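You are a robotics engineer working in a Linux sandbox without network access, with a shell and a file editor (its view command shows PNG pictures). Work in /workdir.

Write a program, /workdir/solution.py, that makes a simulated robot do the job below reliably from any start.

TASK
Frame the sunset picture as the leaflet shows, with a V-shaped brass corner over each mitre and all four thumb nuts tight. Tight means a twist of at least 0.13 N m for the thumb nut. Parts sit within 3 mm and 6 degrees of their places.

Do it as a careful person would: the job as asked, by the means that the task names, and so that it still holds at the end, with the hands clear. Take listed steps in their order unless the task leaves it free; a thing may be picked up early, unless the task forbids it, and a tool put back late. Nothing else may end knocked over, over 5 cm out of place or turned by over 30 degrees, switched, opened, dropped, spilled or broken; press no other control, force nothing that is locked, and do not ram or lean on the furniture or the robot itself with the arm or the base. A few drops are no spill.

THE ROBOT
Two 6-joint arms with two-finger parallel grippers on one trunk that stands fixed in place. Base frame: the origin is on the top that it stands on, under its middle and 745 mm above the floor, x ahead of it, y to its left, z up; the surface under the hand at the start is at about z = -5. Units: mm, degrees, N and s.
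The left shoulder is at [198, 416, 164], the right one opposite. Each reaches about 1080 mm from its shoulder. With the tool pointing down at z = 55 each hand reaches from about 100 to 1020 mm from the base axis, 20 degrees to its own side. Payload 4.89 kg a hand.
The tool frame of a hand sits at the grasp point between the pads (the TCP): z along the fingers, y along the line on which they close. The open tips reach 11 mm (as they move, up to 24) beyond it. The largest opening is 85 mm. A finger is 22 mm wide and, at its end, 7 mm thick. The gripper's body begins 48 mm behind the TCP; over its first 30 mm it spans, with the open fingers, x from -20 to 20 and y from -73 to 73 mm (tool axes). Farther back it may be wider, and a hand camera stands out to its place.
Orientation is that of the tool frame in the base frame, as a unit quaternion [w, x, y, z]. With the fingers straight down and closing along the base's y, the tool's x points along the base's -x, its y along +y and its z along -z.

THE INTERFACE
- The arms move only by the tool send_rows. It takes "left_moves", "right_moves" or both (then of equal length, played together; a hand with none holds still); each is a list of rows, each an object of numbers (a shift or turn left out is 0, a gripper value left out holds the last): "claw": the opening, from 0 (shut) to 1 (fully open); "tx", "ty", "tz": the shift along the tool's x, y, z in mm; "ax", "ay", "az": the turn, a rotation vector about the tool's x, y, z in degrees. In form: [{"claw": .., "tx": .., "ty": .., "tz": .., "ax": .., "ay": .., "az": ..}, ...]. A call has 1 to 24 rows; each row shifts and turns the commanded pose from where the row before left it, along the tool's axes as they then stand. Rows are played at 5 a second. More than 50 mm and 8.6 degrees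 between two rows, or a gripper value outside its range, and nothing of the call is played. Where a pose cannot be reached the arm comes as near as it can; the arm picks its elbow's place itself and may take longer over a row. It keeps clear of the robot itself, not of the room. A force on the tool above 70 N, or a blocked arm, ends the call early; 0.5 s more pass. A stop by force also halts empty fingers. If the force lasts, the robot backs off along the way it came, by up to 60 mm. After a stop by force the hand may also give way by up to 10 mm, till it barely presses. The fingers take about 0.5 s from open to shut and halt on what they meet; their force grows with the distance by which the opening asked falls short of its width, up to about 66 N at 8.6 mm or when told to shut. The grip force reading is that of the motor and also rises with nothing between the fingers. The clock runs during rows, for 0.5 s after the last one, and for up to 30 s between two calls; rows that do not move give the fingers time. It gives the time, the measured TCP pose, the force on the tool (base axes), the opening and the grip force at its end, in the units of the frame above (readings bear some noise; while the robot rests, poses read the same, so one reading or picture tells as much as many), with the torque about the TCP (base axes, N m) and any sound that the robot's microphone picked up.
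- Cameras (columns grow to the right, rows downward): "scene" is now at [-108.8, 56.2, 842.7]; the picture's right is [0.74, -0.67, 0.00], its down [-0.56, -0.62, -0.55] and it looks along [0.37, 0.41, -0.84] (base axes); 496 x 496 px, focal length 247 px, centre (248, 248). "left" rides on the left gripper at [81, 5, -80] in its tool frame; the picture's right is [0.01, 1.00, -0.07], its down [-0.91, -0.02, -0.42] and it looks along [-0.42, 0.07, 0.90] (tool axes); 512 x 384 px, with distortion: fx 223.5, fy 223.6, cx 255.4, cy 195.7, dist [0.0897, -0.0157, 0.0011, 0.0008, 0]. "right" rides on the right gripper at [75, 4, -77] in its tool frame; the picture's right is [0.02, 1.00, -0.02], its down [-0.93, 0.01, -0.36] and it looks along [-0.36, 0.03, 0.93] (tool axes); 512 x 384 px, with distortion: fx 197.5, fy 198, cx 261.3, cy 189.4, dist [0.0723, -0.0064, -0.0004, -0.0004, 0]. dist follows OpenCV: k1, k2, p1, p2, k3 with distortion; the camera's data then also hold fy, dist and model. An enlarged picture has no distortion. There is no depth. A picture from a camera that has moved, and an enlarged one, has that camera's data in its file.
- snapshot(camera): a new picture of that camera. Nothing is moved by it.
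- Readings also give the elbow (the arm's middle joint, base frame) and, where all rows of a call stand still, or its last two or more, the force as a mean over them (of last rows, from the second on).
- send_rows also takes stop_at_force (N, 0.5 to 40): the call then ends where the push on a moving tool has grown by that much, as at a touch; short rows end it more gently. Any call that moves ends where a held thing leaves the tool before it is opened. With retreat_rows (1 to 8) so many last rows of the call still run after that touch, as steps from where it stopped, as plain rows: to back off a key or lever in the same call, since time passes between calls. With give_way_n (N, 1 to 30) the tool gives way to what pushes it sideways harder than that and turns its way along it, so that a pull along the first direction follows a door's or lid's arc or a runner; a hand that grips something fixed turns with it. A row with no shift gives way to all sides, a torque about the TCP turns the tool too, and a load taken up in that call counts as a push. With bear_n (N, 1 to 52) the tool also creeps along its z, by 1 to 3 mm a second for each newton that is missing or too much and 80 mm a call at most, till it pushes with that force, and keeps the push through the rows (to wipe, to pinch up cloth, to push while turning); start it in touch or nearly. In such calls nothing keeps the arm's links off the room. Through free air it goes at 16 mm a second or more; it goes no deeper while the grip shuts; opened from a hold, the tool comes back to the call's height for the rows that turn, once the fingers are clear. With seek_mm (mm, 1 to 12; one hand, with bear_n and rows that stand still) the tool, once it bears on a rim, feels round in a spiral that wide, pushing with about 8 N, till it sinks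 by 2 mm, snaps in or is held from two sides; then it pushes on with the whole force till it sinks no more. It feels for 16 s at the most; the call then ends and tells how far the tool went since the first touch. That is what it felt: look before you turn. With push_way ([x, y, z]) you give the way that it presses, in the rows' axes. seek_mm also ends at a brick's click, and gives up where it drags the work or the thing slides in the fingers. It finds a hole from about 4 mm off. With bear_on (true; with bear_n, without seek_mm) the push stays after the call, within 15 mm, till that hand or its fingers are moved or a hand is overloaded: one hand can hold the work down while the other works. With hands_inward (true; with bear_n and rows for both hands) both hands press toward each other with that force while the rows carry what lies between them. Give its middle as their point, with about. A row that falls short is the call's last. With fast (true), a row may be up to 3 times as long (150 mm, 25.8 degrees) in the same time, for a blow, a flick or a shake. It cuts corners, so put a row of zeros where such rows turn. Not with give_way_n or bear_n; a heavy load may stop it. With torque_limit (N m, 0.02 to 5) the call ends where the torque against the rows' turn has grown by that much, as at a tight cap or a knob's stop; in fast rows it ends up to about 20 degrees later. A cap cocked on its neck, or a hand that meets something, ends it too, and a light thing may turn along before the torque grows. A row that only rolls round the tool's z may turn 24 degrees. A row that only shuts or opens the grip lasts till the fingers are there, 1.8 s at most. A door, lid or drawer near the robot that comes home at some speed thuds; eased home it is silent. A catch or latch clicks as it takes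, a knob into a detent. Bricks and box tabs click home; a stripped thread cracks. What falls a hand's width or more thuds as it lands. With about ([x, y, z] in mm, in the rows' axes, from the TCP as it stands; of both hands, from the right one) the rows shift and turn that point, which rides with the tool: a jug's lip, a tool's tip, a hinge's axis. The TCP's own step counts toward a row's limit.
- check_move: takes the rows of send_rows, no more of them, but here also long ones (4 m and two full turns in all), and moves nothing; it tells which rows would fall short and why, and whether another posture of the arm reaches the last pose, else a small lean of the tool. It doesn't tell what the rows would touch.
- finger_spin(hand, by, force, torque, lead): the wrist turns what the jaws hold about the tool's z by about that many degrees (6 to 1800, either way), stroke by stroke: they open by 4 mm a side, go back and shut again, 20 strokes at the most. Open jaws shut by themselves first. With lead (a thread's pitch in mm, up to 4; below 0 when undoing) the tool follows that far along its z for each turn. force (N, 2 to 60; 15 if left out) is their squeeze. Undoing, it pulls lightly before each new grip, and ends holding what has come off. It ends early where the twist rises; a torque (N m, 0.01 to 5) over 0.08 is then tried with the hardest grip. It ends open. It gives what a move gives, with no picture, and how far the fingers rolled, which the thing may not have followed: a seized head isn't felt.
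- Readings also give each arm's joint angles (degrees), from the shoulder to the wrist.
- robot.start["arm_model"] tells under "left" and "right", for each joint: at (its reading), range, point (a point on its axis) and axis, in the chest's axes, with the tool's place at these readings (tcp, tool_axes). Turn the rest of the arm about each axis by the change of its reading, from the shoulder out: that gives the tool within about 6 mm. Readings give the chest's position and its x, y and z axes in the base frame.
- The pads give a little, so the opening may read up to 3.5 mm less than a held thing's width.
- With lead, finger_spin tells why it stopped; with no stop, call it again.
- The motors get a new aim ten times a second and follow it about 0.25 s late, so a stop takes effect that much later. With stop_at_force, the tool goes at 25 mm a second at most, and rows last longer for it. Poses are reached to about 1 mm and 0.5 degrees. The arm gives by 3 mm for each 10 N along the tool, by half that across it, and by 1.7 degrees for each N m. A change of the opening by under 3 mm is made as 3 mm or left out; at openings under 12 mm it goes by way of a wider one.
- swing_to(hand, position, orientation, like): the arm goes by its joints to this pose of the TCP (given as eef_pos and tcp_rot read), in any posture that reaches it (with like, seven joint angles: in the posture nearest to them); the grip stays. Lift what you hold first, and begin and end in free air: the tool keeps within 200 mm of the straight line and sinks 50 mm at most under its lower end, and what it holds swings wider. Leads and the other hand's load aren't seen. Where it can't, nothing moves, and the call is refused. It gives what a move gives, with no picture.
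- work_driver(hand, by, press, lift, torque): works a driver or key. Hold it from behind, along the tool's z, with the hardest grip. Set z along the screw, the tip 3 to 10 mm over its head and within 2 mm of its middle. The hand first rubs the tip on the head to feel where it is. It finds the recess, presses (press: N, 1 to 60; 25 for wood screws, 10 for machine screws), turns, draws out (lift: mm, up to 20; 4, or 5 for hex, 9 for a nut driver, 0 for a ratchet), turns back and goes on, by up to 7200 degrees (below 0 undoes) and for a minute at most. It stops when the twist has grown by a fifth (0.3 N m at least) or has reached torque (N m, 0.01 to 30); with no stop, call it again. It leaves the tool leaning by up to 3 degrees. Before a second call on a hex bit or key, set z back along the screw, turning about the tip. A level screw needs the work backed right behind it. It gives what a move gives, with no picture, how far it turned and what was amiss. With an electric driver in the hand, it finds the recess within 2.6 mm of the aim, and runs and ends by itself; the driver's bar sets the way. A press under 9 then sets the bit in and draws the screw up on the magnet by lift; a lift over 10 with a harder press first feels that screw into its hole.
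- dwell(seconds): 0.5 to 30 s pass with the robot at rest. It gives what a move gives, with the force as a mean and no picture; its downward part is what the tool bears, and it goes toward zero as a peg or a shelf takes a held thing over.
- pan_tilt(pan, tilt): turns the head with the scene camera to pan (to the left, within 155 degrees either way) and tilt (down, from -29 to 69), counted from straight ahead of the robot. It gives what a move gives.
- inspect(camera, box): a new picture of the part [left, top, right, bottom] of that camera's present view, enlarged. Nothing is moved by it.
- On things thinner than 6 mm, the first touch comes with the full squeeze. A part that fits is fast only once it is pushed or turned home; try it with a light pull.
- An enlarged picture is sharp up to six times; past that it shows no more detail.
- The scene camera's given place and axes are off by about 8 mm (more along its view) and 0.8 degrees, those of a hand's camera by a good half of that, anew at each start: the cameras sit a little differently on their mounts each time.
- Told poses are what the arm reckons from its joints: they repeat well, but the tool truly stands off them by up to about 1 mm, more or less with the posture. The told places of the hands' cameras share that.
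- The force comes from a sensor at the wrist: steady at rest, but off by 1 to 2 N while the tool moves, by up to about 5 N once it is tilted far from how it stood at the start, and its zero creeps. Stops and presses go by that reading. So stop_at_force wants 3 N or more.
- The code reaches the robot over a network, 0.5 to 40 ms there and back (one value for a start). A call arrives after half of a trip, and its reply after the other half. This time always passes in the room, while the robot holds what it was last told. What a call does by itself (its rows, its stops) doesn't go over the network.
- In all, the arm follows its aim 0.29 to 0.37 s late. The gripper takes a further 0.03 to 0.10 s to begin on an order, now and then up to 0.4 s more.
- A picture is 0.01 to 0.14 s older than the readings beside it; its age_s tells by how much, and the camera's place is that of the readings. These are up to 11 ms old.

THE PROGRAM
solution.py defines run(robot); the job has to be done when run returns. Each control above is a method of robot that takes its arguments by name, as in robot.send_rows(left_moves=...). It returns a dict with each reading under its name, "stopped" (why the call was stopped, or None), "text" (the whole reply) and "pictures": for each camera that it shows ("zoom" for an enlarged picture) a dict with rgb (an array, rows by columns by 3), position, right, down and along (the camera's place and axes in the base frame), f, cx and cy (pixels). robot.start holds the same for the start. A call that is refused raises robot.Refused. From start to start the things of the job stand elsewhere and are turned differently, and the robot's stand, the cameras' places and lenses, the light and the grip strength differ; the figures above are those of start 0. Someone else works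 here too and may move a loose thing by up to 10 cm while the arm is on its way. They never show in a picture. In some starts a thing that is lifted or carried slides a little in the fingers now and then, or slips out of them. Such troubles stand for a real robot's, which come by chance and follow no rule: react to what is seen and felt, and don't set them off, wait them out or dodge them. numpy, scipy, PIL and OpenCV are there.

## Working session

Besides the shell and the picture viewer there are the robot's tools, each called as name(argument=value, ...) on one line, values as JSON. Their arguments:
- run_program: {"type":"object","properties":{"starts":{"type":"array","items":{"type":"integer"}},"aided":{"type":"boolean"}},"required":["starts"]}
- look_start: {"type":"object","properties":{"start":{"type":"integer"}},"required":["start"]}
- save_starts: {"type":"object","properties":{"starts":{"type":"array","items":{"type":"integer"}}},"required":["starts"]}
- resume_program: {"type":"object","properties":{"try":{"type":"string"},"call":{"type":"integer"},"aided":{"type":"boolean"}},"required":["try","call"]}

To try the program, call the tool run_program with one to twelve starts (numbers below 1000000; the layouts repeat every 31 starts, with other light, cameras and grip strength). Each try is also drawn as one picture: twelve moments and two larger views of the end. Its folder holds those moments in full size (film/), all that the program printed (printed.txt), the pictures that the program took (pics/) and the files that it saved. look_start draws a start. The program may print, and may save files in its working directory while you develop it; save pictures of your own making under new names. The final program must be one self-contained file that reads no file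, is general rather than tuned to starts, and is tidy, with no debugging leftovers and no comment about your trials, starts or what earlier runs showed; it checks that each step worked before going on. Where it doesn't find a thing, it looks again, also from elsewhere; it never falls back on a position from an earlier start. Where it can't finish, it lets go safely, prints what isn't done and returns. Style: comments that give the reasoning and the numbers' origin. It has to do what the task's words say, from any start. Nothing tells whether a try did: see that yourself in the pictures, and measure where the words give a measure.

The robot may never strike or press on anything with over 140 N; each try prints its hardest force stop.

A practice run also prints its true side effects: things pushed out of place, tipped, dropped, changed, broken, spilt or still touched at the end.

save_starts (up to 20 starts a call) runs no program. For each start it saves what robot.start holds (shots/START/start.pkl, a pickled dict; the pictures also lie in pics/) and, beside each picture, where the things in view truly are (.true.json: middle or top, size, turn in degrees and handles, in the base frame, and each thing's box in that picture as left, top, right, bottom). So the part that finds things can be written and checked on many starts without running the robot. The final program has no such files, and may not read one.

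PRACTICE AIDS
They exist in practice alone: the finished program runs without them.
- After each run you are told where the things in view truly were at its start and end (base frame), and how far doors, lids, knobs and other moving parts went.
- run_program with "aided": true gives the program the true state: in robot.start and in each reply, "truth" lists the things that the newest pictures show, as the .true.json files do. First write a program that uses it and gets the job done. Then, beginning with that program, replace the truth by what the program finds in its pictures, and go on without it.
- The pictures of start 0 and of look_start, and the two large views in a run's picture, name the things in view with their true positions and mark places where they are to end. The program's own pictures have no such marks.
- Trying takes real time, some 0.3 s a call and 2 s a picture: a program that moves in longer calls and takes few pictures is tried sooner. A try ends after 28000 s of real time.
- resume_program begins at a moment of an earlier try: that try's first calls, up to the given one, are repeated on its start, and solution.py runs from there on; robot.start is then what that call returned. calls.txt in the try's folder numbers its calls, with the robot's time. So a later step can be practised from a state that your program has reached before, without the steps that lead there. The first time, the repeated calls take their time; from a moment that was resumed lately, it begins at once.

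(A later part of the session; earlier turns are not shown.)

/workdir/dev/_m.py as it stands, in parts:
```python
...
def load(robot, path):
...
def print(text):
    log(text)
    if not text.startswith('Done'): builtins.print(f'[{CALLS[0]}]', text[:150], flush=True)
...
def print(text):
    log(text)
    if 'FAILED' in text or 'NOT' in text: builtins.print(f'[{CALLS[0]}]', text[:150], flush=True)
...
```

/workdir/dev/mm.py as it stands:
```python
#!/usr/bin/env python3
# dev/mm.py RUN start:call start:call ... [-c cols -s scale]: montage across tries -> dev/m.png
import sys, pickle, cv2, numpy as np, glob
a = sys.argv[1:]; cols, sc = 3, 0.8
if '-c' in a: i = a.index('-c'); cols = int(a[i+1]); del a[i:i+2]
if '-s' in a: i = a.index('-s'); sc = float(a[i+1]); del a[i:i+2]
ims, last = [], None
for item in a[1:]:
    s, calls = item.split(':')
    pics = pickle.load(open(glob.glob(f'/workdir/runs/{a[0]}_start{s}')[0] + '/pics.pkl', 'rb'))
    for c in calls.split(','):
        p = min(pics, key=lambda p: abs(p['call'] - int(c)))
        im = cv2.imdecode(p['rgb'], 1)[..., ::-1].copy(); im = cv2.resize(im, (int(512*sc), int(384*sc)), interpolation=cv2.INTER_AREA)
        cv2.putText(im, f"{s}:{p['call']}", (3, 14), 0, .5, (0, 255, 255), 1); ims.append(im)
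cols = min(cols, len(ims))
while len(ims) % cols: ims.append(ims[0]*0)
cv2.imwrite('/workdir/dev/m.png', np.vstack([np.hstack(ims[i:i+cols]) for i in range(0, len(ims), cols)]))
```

```bash
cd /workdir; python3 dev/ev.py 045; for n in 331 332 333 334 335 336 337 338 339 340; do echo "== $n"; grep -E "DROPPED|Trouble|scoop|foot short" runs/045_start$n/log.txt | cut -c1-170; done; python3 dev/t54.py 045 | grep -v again
```

```text
045_start331 layout 21 good 14 off ['nut 185/2/0'] troubles 9 sim 1715.1
045_start332 layout 22 good 0 off ['spacer 349/90/5', 'mount 311/87/0', 'pane 74/68/15', 'long rail 75/4/0'] troubles 7 sim 598.0
045_start333 layout 23 good 15 off [] troubles 1 sim 1442.7
045_start334 layout 24 good 3 off ['pane 265/55/2', 'long rail 175/93/0', 'short rail 169/8/0', 'long rail 215/92/0'] troubles 9 sim 827.6
045_start335 layout 25 good 15 off [] troubles 6 sim 1534.9
045_start336 layout 26 good 15 off [] troubles 4 sim 1485.6
045_start337 layout 27 good 0 off ['picture 125/90/126', 'spacer 264/0/0', 'mount 304/3/0', 'long rail 184/93/0'] troubles 7 sim 495.3
045_start338 layout 28 good 15 off [] troubles 2 sim 1513.4
045_start339 layout 29 good 15 off [] troubles 3 sim 1434.3
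045_start340 layout 30 good 15 off [] troubles 1 sim 1361.2
== 331
[103 192s] DROPPED picture [282.4 286.6 250.8 -86.4   0.2]
[103 192s] Trouble with the picture: dropped.
[118 243s] scoop left 1 20 56.1 18.0
[120 250s] Trouble with the picture: the fingers missed the picture.
[138 316s] scoop left -1 20 56.64 18.0
[152 343s] foot short 2.86
[255 515s] foot short -0.33
[807 1407s] Trouble with a thumb nut: the right arm: a pose is out of reach.
[826 1444s] Trouble with a thumb nut: the left arm: stopped in row 4 (left hand): the arm was blocked (arm near the robot's body); the commanded pose is now the measured 
[854 1505s] Trouble with a thumb nut: the right arm: stopped in row 23 (right hand): the arm was blocked (arm near the robot's body); the commanded pose is now the measur
[879 1563s] Trouble with a thumb nut: the right arm: a pose is out of reach.
[901 1614s] Trouble with a thumb nut: the left arm: stopped in row 18 (left hand): the arm was blocked (arm near the robot's body); the commanded pose is now the measured
[927 1664s] Trouble with a thumb nut: the right arm: stopped in row 19 (right hand): the arm was blocked (arm near the robot's body); the commanded pose is now the measur
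[947 1695s] Trouble with a thumb nut: there is no clear place for the nut.
== 332
[98 187s] DROPPED picture [332.7 488.7 354.7 -13.4   0.3]
[98 187s] Trouble with the picture: dropped.
[117 248s] Trouble with the picture: the picture is not where it seemed to be.
[173 405s] foot short 19.39
[175 410s] Trouble with the picture: the left arm: stopped in row 17 (left hand): the held thing left the tool; the commanded pose is now the measured one.
[191 449s] Trouble with the picture: the picture is not in sight.
[204 494s] Trouble with the picture: the picture is not in sight.
[217 534s] Trouble with the picture: the picture is not in sight.
[230 574s] Trouble with the picture: the picture is not in sight.
== 333
[106 203s] foot short 7.62
[200 357s] DROPPED pane [392.3  80.  218.9 -84.9   0.1]
[200 357s] Trouble with the pane: dropped.
[219 423s] scoop right 1 20 59.84 18.0
[236 459s] foot short -5.83
== 334
[99 196s] DROPPED picture [237.5 144.3 235.  -85.2   0.1]
[99 196s] Trouble with the picture: dropped.
[114 253s] scoop left -1 20 71.01 18.0
[125 273s] foot short 8.07
[136 294s] Trouble with the picture: the picture does not lie flat on the panel.
[151 357s] scoop left -1 28 51.88 18.0
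[163 380s] foot short -6.74
[262 544s] DROPPED pane [ 367.6  323.5  238.6 -157.6    0.3]
[262 544s] Trouble with the pane: dropped.
[275 565s] Trouble with the pane: the pane cannot be brought to the panel.
[288 605s] Trouble with the pane: the pane cannot be brought to the panel.
[305 666s] Trouble with the pane: the pane cannot be brought to the panel.
[318 708s] Trouble with the pane: the pane cannot be brought to the panel.
[333 758s] Trouble with the pane: the pane cannot be brought to the panel.
[346 799s] Trouble with the pane: the pane cannot be brought to the panel.
== 335
[100 195s] DROPPED picture [ 314.8  137.2  363.9 -174.4    0.3]
[100 195s] Trouble with the picture: dropped.
[116 252s] scoop left 1 20 56.13 18.0
[127 276s] foot short 3.77
[220 423s] DROPPED pane [166.7 -19.3 226.  -93.6   0. ]
[220 423s] Trouble with the pane: dropped.
[234 447s] Trouble with the pane: the pane is not in sight.
[247 487s] Trouble with the pane: the pane is not in sight.
[261 533s] Trouble with the pane: the pane is not in sight.
[274 581s] Trouble with the pane: the pane is not in sight.
[289 651s] scoop left -1 20 50.4 18.0
[301 671s] foot short -7.37
== 336
[96 203s] DROPPED picture [413.2 508.9 215.1 -13.6   0.2]
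[96 203s] Trouble with the picture: dropped.
[119 270s] Trouble with the picture: the picture slipped from the fingers.
[120 270s] Trouble letting go: the left arm: stopped in row 1 (left hand): the held thing left the tool; the commanded pose is now the measured one.
[151 348s] foot short 0.36
[248 504s] DROPPED pane [277.8 244.7 216.3 177.8   0.5]
[248 504s] Trouble with the pane: dropped.
[263 548s] scoop left 1 20 53.6 18.0
[273 566s] foot short -1.27
== 337
[106 202s] DROPPED picture [331.1 191.3 218.7  89.3  18.3]
[106 202s] Trouble with the picture: dropped.
[119 233s] Trouble with the picture: the picture is not in sight.
[133 287s] Trouble with the picture: the picture is not in sight.
[146 335s] Trouble with the picture: the picture is not in sight.
[159 378s] Trouble with the picture: the picture is not in sight.
[172 422s] Trouble with the picture: the picture is not in sight.
[185 465s] Trouble with the picture: the picture is not in sight.
== 338
[109 210s] foot short 0.44
[203 363s] DROPPED pane [428.4 664.8 220.7 -13.4   0.3]
[203 363s] Trouble with the pane: dropped.
[231 421s] foot short -0.18
[633 1041s] Trouble with a thumb nut: the right arm finds no clear way to [227. 324.  93.].
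== 339
[97 186s] DROPPED picture [414.8 329.4 350.6 -98.1   0.3]
[97 186s] Trouble with the picture: dropped.
[112 238s] scoop left 1 28 62.87 10.0
[124 261s] foot short 4.5
[224 430s] DROPPED pane [ 259.7  117.6  219.5 -170.9    0. ]
[224 430s] Trouble with the pane: dropped.
[239 476s] scoop left 1 20 60.4 18.0
[249 495s] foot short 0.95
[493 826s] Trouble with a brass corner: the corner is not where it seemed to be.
== 340
[104 188s] foot short 1.63
[200 337s] DROPPED pane [323.  444.5 198.4   7.5   0.2]
[200 337s] Trouble with the pane: dropped.
[233 424s] foot short -0.26
331 116 picture [231.0, 290.0, 31.0] -86.0 166 err [ 0.  0. -0.] 0.93 
331 135 picture [211.0, 289.0, 26.0] -86.0 166 err [ 1.  0. -1.] 0.94 
332 111 picture [552.0, 942.0, -655.0] 105.0 64 err [-171. -637.  656.] 0.49 
runs/045_start332 191 no truth
runs/045_start332 204 no truth
runs/045_start332 217 no truth
runs/045_start332 230 no truth
333 213 pane [460.0, 112.0, 29.0] -97.0 12 err [-1. -0. -3.] 0.69 
334 112 picture [243.0, 246.0, 45.0] -64.0 164 err [ 0.  1. -1.] 0.89 
334 149 picture [308.0, 168.0, 33.0] -81.0 10 err [ 0. -0. -1.] 0.77 
334 275 pane [477.0, 364.0, 14.0] -140.0 2 err [ 1.  0. -2.] 0.76 
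335 113 picture [354.0, 137.0, 35.0] 5.0 165 err [ 0.  0. -1.] 0.89 
335 234 pane [118.0, -12.0, 31.0] 96.0 22 err [ 51.  35. -31.] 0.45 
335 247 pane [118.0, -13.0, 29.0] 92.0 19 err [ 51.  36. -29.] 0.45 
336 109 picture [386.0, 528.0, 74.0] -5.0 90 err [  61. -180.  -65.] 0.45 
336 133 picture [390.0, 528.0, 74.0] -6.0 90 err [  89. -182. -105.] 0.45 
336 261 pane [399.0, 291.0, 21.0] 5.0 164 err [ 1. -1. -2.] 0.79 
337 119 picture [234.0, 131.0, 79.0] -90.0 126 err [236. 271. -68.] 0.5 
338 216 pane [387.0, 689.0, 75.0] -6.0 90 err [179. -84. -78.] 0.45 
339 110 picture [560.0, 237.0, 9.0] -28.0 174 err [ 0.  1. -1.] 0.75 
339 237 pane [363.0, 168.0, 28.0] 25.0 167 err [ 0. -0. -3.] 0.75 
340 216 pane [284.0, 439.0, 78.0] 7.0 90 err [158.  18. -82.] 0.45 
```

```bash
cd /workdir && sed -n '/STEP 19/,$p' runs/045_start331/log.txt | cut -c1-190 | head -70; python3 - <<'E'
import pickle
for r in ('044','045'):
    T=pickle.load(open(f'/workdir/runs/{r}_start331/trace.pkl','rb')); last=None
    for c in T:
        for t in c.get('truth') or []:
            if t['name']=='thumb nut' and t['centre'][0]<240 and t['centre'][1]>280 and t['centre']!=last: print(r,c['call'],t['centre']); last=t['centre']
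E
python3 dev/mm.py 045 331:804,822,850 334:275 335:234 337:119
```

```text
[795 1383s] STEP 19 a thumb nut
[800 1392s] panel [ 0.41  0.46 -0.08] 0.97
[800 1392s] plan nut right lean 30 [-1.24]
[803 1397s]    seen nut [120.2 334.6  -2.1  25.6   0. ] 0.54
[804 1397s] measure nut [ 0.13  0.78 -0.    0.    0.    0.  ] 0.51
[804 1397s] plan nut right lean 30 [-3.33]
[806 1406s]    TEXT right hand out of reach, approached as far as the arm can: row 3 (row 3: the arm would meet the robot's body; short by 3.0 mm and 0.0 degrees)
[807 1407s] Trouble with a thumb nut: the right arm: a pose is out of reach.
[811 1414s] panel [-0.03  0.05  0.01] 0.96
[814 1416s] panel [ 0.02 -0.01  0.  ] 0.96
[814 1416s] plan nut left lean 45 [-4.47]
[823 1440s]    seen nut [120.  334.3  -2.1   4.9   0. ] 0.78
[824 1440s] measure nut [ 0.48  2.09 -0.    0.    0.   -0.  ] 0.76
[824 1440s] plan nut left lean 45 [-2.53]
[825 1443s]    TEXT left hand out of reach, approached as far as the arm can: row 4 (row 4: the arm would meet the robot's body; short by 20.0 mm and 0.0 degrees)
[826 1444s] Trouble with a thumb nut: the left arm: stopped in row 4 (left hand): the arm was blocked (arm near the robot's body); the commanded pose is now the measured one.
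[831 1453s] panel [ 0.35 -0.53 -0.09] 0.98
[834 1455s] panel [ 0.    0.02 -0.  ] 0.99
[834 1455s] plan nut left lean 45 [-2.55]
[841 1473s]    seen nut [120.3 334.4  -2.1  19.3   0. ] 0.68
[841 1473s]    seen nut [110.3 326.4  36.7   5.6   0. ] 0.28
[841 1473s]    seen nut [351.  312.3  36.7 154.4   0. ] 0.19
[841 1473s]    seen nut [328.3 315.5  -2.1  -4.2   0. ] 0.19
[841 1473s]    seen nut [-59.  346.3  -2.1  45.6   0. ] 0.17
[842 1473s] bore 0.07
[842 1473s] measure nut [ 0.83  0.78 -0.    0.    0.    0.  ] 0.51
[842 1473s] fetch nut 2.23
[852 1497s] spot [328.7 146.8  -2.1 -12.5   0. ] 0.99
[854 1505s] Trouble with a thumb nut: the right arm: stopped in row 23 (right hand): the arm was blocked (arm near the robot's body); the commanded pose is now the measured one.
[858 1512s] panel [-0.71  0.29  0.11] 0.97
[861 1514s] panel [-0.01 -0.02 -0.  ] 0.95
[861 1514s] plan nut right lean 30 [-3.31]
[867 1521s]    seen nut [120.3 334.4  -2.1  25.6   0. ] 0.66
[867 1521s]    seen nut [334.  319.7  -2.1 114.4   0. ] 0.15
[867 1521s]    seen nut [347.8 345.6  36.7  34.4   0. ] 0.14
[867 1521s]    seen nut [352.4 300.   -2.1  -5.6   0. ] 0.13
[867 1521s]    seen nut [320.2 315.5  10.2  -5.6   0. ] 0.13
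[868 1521s] bore -0.03
[868 1521s] measure nut [ 0.5   1.04 -0.    0.    0.   -0.  ] 0.53
[868 1521s] fetch nut 2.1
[876 1553s] spot [298.5 150.5  -2.1 167.5   0. ] 0.99
[878 1562s]    TEXT right hand out of reach, approached as far as the arm can: row 7 (row 7: the arm would meet the robot's body; short by 14.0 mm and 8.0 degrees)
[879 1563s] Trouble with a thumb nut: the right arm: a pose is out of reach.
[884 1573s] panel [ 0.28 -0.01 -0.  ] 0.95
[887 1575s] panel [-0.11  0.29 -0.03] 0.96
[887 1575s] plan nut left lean 45 [-4.46]
[898 1604s]    seen nut [120.7 333.5  -2.1  21.4   0. ] 0.8
[898 1604s]    seen nut [306.2 311.2  36.7  84.9   0. ] 0.21
[898 1604s]    seen nut [320.2 236.1  -2.1  34.4   0. ] 0.19
[898 1604s]    seen nut [328.7 312.8  10.2  99.3   0. ] 0.19
[898 1604s]    seen nut [332.6 233.5  -2.1  25.6   0. ] 0.17
[899 1604s] bore -0.09
[899 1604s] measure nut [ 0.4   2.74 -0.    0.    0.    0.  ] 0.78
[899 1604s] plan nut left lean 45 [-2.54]
[901 1614s] Trouble with a thumb nut: the left arm: stopped in row 18 (left hand): the arm was blocked (arm near the robot's body); the commanded pose is now the measured one.
[905 1618s] panel [ 0.43 -0.81 -0.07] 0.98
[908 1621s] panel [0.18 0.13 0.01] 0.98
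[908 1621s] plan nut left lean 45 [-2.54]
[914 1629s]    seen nut [121.7 335.1  -2.1  21.4   0. ] 0.77
[914 1629s]    seen nut [314.2 247.4  36.7  25.6   0. ] 0.18
[914 1629s]    seen nut [329.  234.8  10.2  25.6   0. ] 0.17
[914 1629s]    seen nut [340.  410.1  10.2   5.6   0. ] 0.08
[914 1629s]    seen nut [350.1 396.9  36.7  25.6   0. ] 0.08
[915 1629s] bore -0.03
[915 1629s] measure nut [-2.37  1.7  -0.    0.    0.   -0.  ] 0.59
[915 1629s] fetch nut 2.24
[925 1657s] spot [328.9 141.8  -2.1 167.5   0. ] 0.99
[927 1664s] Trouble with a thumb nut: the right arm: stopped in row 19 (right hand): the arm was blocked (arm near the robot's body); the commanded pose is now the measured one.
[931 1670s] panel [-0.49  0.63  0.09] 0.96
[934 1672s] panel [ 0.02 -0.17 -0.  ] 0.96
044 15 [132.0, 335.0, 4.0]
044 18 [159.0, 310.0, 4.0]
044 21 [132.0, 335.0, 4.0]
044 42 [159.0, 310.0, 4.0]
044 48 [132.0, 335.0, 4.0]
044 54 [159.0, 310.0, 4.0]
044 57 [132.0, 335.0, 4.0]
044 81 [159.0, 310.0, 4.0]
044 82 [132.0, 335.0, 4.0]
044 82 [159.0, 310.0, 4.0]
044 83 [132.0, 335.0, 4.0]
044 83 [159.0, 310.0, 4.0]
044 84 [132.0, 335.0, 4.0]
044 84 [159.0, 310.0, 4.0]
044 85 [132.0, 335.0, 4.0]
044 85 [159.0, 310.0, 4.0]
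044 86 [132.0, 335.0, 4.0]
044 86 [159.0, 310.0, 4.0]
044 87 [132.0, 335.0, 4.0]
044 93 [159.0, 310.0, 4.0]
044 94 [132.0, 335.0, 4.0]
044 94 [159.0, 310.0, 4.0]
044 95 [132.0, 335.0, 4.0]
044 95 [159.0, 310.0, 4.0]
044 96 [132.0, 335.0, 4.0]
044 96 [159.0, 310.0, 4.0]
044 97 [132.0, 335.0, 4.0]
044 97 [159.0, 310.0, 4.0]
044 98 [132.0, 335.0, 4.0]
044 98 [159.0, 310.0, 4.0]
044 99 [132.0, 335.0, 4.0]
044 99 [159.0, 310.0, 4.0]
044 100 [132.0, 335.0, 4.0]
044 100 [159.0, 310.0, 4.0]
044 101 [132.0, 335.0, 4.0]
044 101 [159.0, 310.0, 4.0]
044 102 [132.0, 335.0, 4.0]
044 102 [159.0, 310.0, 4.0]
044 103 [132.0, 335.0, 4.0]
044 103 [159.0, 310.0, 4.0]
044 104 [132.0, 335.0, 4.0]
044 104 [159.0, 310.0, 4.0]
044 105 [132.0, 335.0, 4.0]
044 111 [159.0, 310.0, 4.0]
044 112 [132.0, 335.0, 4.0]
044 112 [159.0, 310.0, 4.0]
044 113 [132.0, 335.0, 4.0]
044 113 [159.0, 310.0, 4.0]
044 114 [132.0, 335.0, 4.0]
044 114 [159.0, 310.0, 4.0]
044 115 [132.0, 335.0, 4.0]
044 115 [159.0, 310.0, 4.0]
044 116 [132.0, 335.0, 4.0]
044 116 [159.0, 310.0, 4.0]
044 117 [132.0, 335.0, 4.0]
044 117 [159.0, 310.0, 4.0]
044 118 [132.0, 335.0, 4.0]
044 140 [137.0, 315.0, 4.0]
044 141 [132.0, 335.0, 4.0]
044 141 [137.0, 315.0, 4.0]
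044 142 [132.0, 335.0, 4.0]
044 142 [137.0, 315.0, 4.0]
044 143 [132.0, 335.0, 4.0]
044 143 [137.0, 315.0, 4.0]
044 144 [132.0, 335.0, 4.0]
044 144 [135.0, 315.0, 4.0]
044 145 [90.0, 340.0, 4.0]
044 145 [95.0, 319.0, 4.0]
044 146 [90.0, 340.0, 4.0]
044 146 [95.0, 319.0, 4.0]
044 147 [90.0, 340.0, 4.0]
044 147 [95.0, 319.0, 4.0]
044 148 [90.0, 340.0, 4.0]
044 148 [95.0, 319.0, 4.0]
044 149 [90.0, 340.0, 4.0]
044 149 [95.0, 319.0, 4.0]
044 150 [90.0, 340.0, 4.0]
044 150 [95.0, 319.0, 4.0]
044 151 [90.0, 340.0, 4.0]
044 151 [95.0, 319.0, 4.0]
044 152 [90.0, 340.0, 4.0]
044 171 [95.0, 319.0, 4.0]
044 172 [90.0, 340.0, 4.0]
044 172 [95.0, 319.0, 4.0]
044 173 [90.0, 340.0, 4.0]
044 173 [95.0, 319.0, 4.0]
044 174 [90.0, 340.0, 4.0]
044 180 [95.0, 319.0, 4.0]
044 181 [90.0, 340.0, 4.0]
044 181 [95.0, 319.0, 4.0]
044 182 [90.0, 340.0, 4.0]
044 182 [95.0, 319.0, 4.0]
044 183 [90.0, 340.0, 4.0]
044 183 [95.0, 319.0, 4.0]
044 184 [90.0, 340.0, 4.0]
044 184 [95.0, 319.0, 4.0]
044 185 [90.0, 340.0, 4.0]
044 185 [95.0, 319.0, 4.0]
044 186 [90.0, 340.0, 4.0]
044 186 [95.0, 319.0, 4.0]
044 187 [90.0, 340.0, 4.0]
044 187 [95.0, 319.0, 4.0]
044 188 [90.0, 340.0, 4.0]
044 188 [95.0, 319.0, 4.0]
044 189 [90.0, 340.0, 4.0]
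044 189 [95.0, 319.0, 4.0]
044 190 [90.0, 340.0, 4.0]
044 190 [95.0, 319.0, 4.0]
044 191 [90.0, 340.0, 4.0]
044 191 [95.0, 319.0, 4.0]
044 192 [90.0, 340.0, 4.0]
044 216 [95.0, 319.0, 4.0]
044 217 [90.0, 340.0, 4.0]
044 217 [95.0, 319.0, 4.0]
044 218 [90.0, 340.0, 4.0]
044 218 [95.0, 319.0, 4.0]
044 219 [90.0, 340.0, 4.0]
044 219 [95.0, 319.0, 4.0]
044 220 [90.0, 340.0, 4.0]
044 220 [95.0, 319.0, 4.0]
044 221 [90.0, 340.0, 4.0]
044 221 [95.0, 319.0, 4.0]
044 222 [90.0, 340.0, 4.0]
044 222 [95.0, 319.0, 4.0]
044 223 [90.0, 340.0, 4.0]
044 223 [95.0, 319.0, 4.0]
044 224 [90.0, 340.0, 4.0]
044 224 [95.0, 319.0, 4.0]
044 225 [90.0, 340.0, 4.0]
044 225 [95.0, 319.0, 4.0]
044 226 [90.0, 340.0, 4.0]
044 226 [95.0, 319.0, 4.0]
044 227 [90.0, 340.0, 4.0]
044 227 [95.0, 319.0, 4.0]
044 228 [90.0, 340.0, 4.0]
044 228 [95.0, 319.0, 4.0]
044 229 [90.0, 340.0, 4.0]
044 248 [95.0, 319.0, 4.0]
044 249 [90.0, 340.0, 4.0]
044 249 [95.0, 319.0, 4.0]
044 250 [90.0, 340.0, 4.0]
044 250 [95.0, 319.0, 4.0]
044 251 [90.0, 340.0, 4.0]
044 251 [95.0, 319.0, 4.0]
044 252 [90.0, 340.0, 4.0]
044 252 [95.0, 319.0, 4.0]
044 253 [90.0, 340.0, 4.0]
044 253 [95.0, 319.0, 4.0]
044 254 [90.0, 340.0, 4.0]
044 254 [95.0, 319.0, 4.0]
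044 255 [90.0, 340.0, 4.0]
045 15 [132.0, 335.0, 4.0]
045 18 [159.0, 310.0, 4.0]
045 21 [132.0, 335.0, 4.0]
045 42 [159.0, 310.0, 4.0]
045 48 [132.0, 335.0, 4.0]
045 54 [159.0, 310.0, 4.0]
045 57 [132.0, 335.0, 4.0]
045 82 [159.0, 310.0, 4.0]
045 83 [132.0, 335.0, 4.0]
045 83 [159.0, 310.0, 4.0]
045 84 [132.0, 335.0, 4.0]
045 84 [159.0, 310.0, 4.0]
045 85 [132.0, 335.0, 4.0]
045 85 [159.0, 310.0, 4.0]
045 86 [132.0, 335.0, 4.0]
045 86 [159.0, 310.0, 4.0]
045 87 [132.0, 335.0, 4.0]
045 87 [159.0, 310.0, 4.0]
045 88 [132.0, 335.0, 4.0]
045 95 [159.0, 310.0, 4.0]
045 96 [132.0, 335.0, 4.0]
045 96 [159.0, 310.0, 4.0]
045 97 [132.0, 335.0, 4.0]
045 97 [159.0, 310.0, 4.0]
045 98 [132.0, 335.0, 4.0]
045 98 [159.0, 310.0, 4.0]
045 99 [132.0, 335.0, 4.0]
045 99 [159.0, 310.0, 4.0]
045 100 [132.0, 335.0, 4.0]
045 100 [159.0, 310.0, 4.0]
045 101 [132.0, 335.0, 4.0]
045 101 [159.0, 310.0, 4.0]
045 102 [132.0, 335.0, 4.0]
045 102 [159.0, 310.0, 4.0]
045 103 [132.0, 335.0, 4.0]
045 103 [157.0, 310.0, 4.0]
045 104 [132.0, 335.0, 4.0]
045 104 [157.0, 310.0, 4.0]
045 105 [132.0, 335.0, 4.0]
045 105 [157.0, 310.0, 4.0]
045 106 [132.0, 335.0, 4.0]
045 106 [157.0, 310.0, 4.0]
045 107 [132.0, 335.0, 4.0]
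045 116 [157.0, 310.0, 4.0]
045 117 [132.0, 335.0, 4.0]
045 117 [157.0, 310.0, 4.0]
045 118 [132.0, 335.0, 4.0]
045 118 [157.0, 310.0, 4.0]
045 119 [124.0, 335.0, 4.0]
045 119 [157.0, 310.0, 4.0]
045 120 [124.0, 335.0, 4.0]
045 120 [157.0, 310.0, 4.0]
045 121 [124.0, 335.0, 4.0]
045 121 [157.0, 310.0, 4.0]
045 122 [124.0, 335.0, 4.0]
045 122 [157.0, 310.0, 4.0]
045 123 [124.0, 335.0, 4.0]
045 123 [157.0, 310.0, 4.0]
045 124 [124.0, 335.0, 4.0]
045 124 [157.0, 310.0, 4.0]
045 125 [124.0, 335.0, 4.0]
045 125 [157.0, 310.0, 4.0]
045 126 [124.0, 335.0, 4.0]
045 135 [157.0, 310.0, 4.0]
045 136 [124.0, 335.0, 4.0]
045 136 [157.0, 310.0, 4.0]
045 137 [124.0, 335.0, 4.0]
045 137 [157.0, 310.0, 4.0]
045 138 [124.0, 335.0, 4.0]
045 138 [157.0, 310.0, 4.0]
045 139 [122.0, 335.0, 4.0]
045 139 [158.0, 310.0, 4.0]
045 140 [121.0, 335.0, 4.0]
045 140 [164.0, 310.0, 4.0]
045 141 [121.0, 335.0, 4.0]
045 141 [164.0, 310.0, 4.0]
045 142 [121.0, 335.0, 4.0]
045 142 [164.0, 310.0, 4.0]
045 143 [121.0, 335.0, 4.0]
045 143 [164.0, 310.0, 4.0]
045 144 [121.0, 335.0, 4.0]
045 144 [164.0, 310.0, 4.0]
045 145 [121.0, 335.0, 4.0]
045 145 [164.0, 310.0, 4.0]
045 146 [121.0, 335.0, 4.0]
045 146 [164.0, 310.0, 4.0]
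045 147 [121.0, 335.0, 4.0]
045 167 [164.0, 310.0, 4.0]
045 168 [121.0, 335.0, 4.0]
045 168 [164.0, 310.0, 4.0]
045 169 [121.0, 335.0, 4.0]
045 169 [164.0, 310.0, 4.0]
045 170 [121.0, 335.0, 4.0]
045 176 [164.0, 310.0, 4.0]
045 177 [121.0, 335.0, 4.0]
045 177 [164.0, 310.0, 4.0]
045 178 [121.0, 335.0, 4.0]
045 178 [164.0, 310.0, 4.0]
045 179 [121.0, 335.0, 4.0]
045 179 [164.0, 310.0, 4.0]
045 180 [121.0, 335.0, 4.0]
045 180 [164.0, 310.0, 4.0]
045 181 [121.0, 335.0, 4.0]
045 181 [164.0, 310.0, 4.0]
045 182 [121.0, 335.0, 4.0]
045 182 [164.0, 310.0, 4.0]
045 183 [121.0, 335.0, 4.0]
045 183 [164.0, 310.0, 4.0]
045 184 [121.0, 335.0, 4.0]
045 184 [164.0, 310.0, 4.0]
045 185 [121.0, 335.0, 4.0]
045 185 [164.0, 310.0, 4.0]
045 186 [121.0, 335.0, 4.0]
045 186 [164.0, 310.0, 4.0]
045 187 [121.0, 335.0, 4.0]
045 187 [164.0, 310.0, 4.0]
045 188 [121.0, 335.0, 4.0]
045 212 [164.0, 310.0, 4.0]
045 213 [121.0, 335.0, 4.0]
045 213 [164.0, 310.0, 4.0]
045 214 [121.0, 335.0, 4.0]
045 214 [164.0, 310.0, 4.0]
045 215 [121.0, 335.0, 4.0]
045 215 [164.0, 310.0, 4.0]
045 216 [121.0, 335.0, 4.0]
045 216 [164.0, 310.0, 4.0]
045 217 [121.0, 335.0, 4.0]
045 217 [164.0, 310.0, 4.0]
045 218 [121.0, 335.0, 4.0]
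045 218 [164.0, 310.0, 4.0]
045 219 [121.0, 335.0, 4.0]
045 219 [164.0, 310.0, 4.0]
045 220 [121.0, 335.0, 4.0]
045 220 [164.0, 310.0, 4.0]
045 221 [121.0, 335.0, 4.0]
045 221 [164.0, 310.0, 4.0]
045 222 [121.0, 335.0, 4.0]
045 222 [164.0, 310.0, 4.0]
045 223 [121.0, 335.0, 4.0]
045 223 [164.0, 310.0, 4.0]
045 224 [121.0, 335.0, 4.0]
045 224 [164.0, 310.0, 4.0]
045 225 [121.0, 335.0, 4.0]
045 244 [164.0, 310.0, 4.0]
045 245 [121.0, 335.0, 4.0]
045 245 [164.0, 310.0, 4.0]
045 246 [121.0, 335.0, 4.0]
045 246 [164.0, 310.0, 4.0]
045 247 [121.0, 335.0, 4.0]
045 247 [164.0, 310.0, 4.0]
045 248 [121.0, 335.0, 4.0]
045 248 [164.0, 310.0, 4.0]
045 249 [121.0, 335.0, 4.0]
045 249 [164.0, 310.0, 4.0]
045 250 [121.0, 335.0, 4.0]
045 250 [164.0, 310.0, 4.0]
045 251 [121.0, 335.0, 4.0]
045 372 [164.0, 310.0, 4.0]
045 383 [121.0, 335.0, 4.0]
045 403 [164.0, 310.0, 4.0]
045 724 [121.0, 335.0, 4.0]
```

View /workdir/dev/m.png

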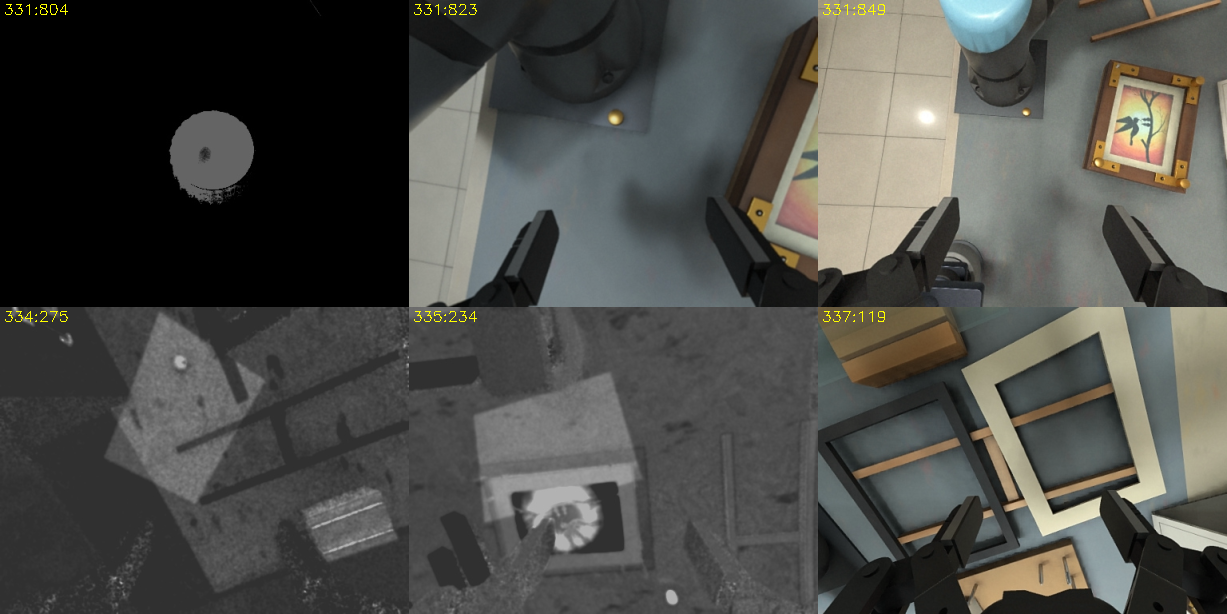

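```bash
cd /workdir && ls && wc -l src/*.py
```

```text
__pycache__
build.sh
dev
old
pics
runs
shots
solution.py
src
start0
   103 src/a_head.py
   258 src/b_arm.py
   213 src/c_camera.py
   132 src/d_parts.py
   309 src/e_cell.py
   311 src/f_find.py
   164 src/g_survey.py
   327 src/h_sheets.py
   349 src/i_flat.py
   145 src/j_nuts.py
   237 src/k_fallen.py
    68 src/l_sheetfall.py
    38 src/z_main.py
  2654 total
```

```bash
cd /workdir && cat src/z_main.py && cat build.sh && cat dev/b.sh
```

```text
# ---------------------------------------------------------------------------------------------------------------------
# The job

ATTEMPTS = 9
STEPS = [('finding the kit', get_ready), ('measuring the right camera', call_in_right),
         ('the picture', lay_sheet, 'picture'), ('finding the pane', look_at_pane),
         ('the spacer', put_card, 'spacer'), ('the window mount', put_card, 'mount'), ('the pane', lay_sheet, 'pane'),
         *[('a long rail', put_flat, 'long rail')] * 2, *[('a short rail', put_flat, 'short rail')] * 2,
         ('bringing the studs within reach', slide_frame),
         *[('a brass corner', put_flat, 'corner')] * 4, *[('a thumb nut', screw_on)] * 4]


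def carry_out(cell, name, step, *arguments):
    """Tries a step until it works; after each failure the hand is emptied and lifted. True if it worked."""
    for cell.attempt in range(ATTEMPTS):
        try:
            step(cell, *arguments)
            print(f'Done: {name}.')
            return True
        except Trouble as trouble:
            print(f'Trouble with {name}: {trouble}.')
        for _ in range(2):  # the part may slip while it is being put back
            try:
                let_go(cell, cell.working)
                break
            except Trouble as trouble:
                print(f'Trouble letting go: {trouble}.')
    return False


def run(robot):
    cell = Cell(robot)
    for index, step in enumerate(STEPS):
        if not carry_out(cell, *step):
            print('Not done: ' + ', '.join(name for name, *_ in STEPS[index:]) + '.')
            break
    carry_out(cell, 'taking the hands clear', lambda cell: cell.park(cell.working))
#!/bin/bash
# ./build.sh [dev main file]  -> solution.py
cd /workdir
cat src/[a-y]_*.py ${1:-src/z_main.py} > solution.py
python3 -m py_compile solution.py && wc -l solution.py
#!/bin/bash
# dev/b.sh [last step] [attempts] [resume dir] [resume step]
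cd /workdir; { cat src/z_main.py dev/devlib.py dev/tail.py; echo "LAST = ${1:-99}"; echo "ATTEMPTS = ${2:-4}"; if [ -n "$3" ]; then echo "RESUME = ('$3', $4)"; grep "STEP $4\b" runs/$3/log.txt >&2; else echo "RESUME = None"; fi; } > dev/_m.py; ./build.sh dev/_m.py
```

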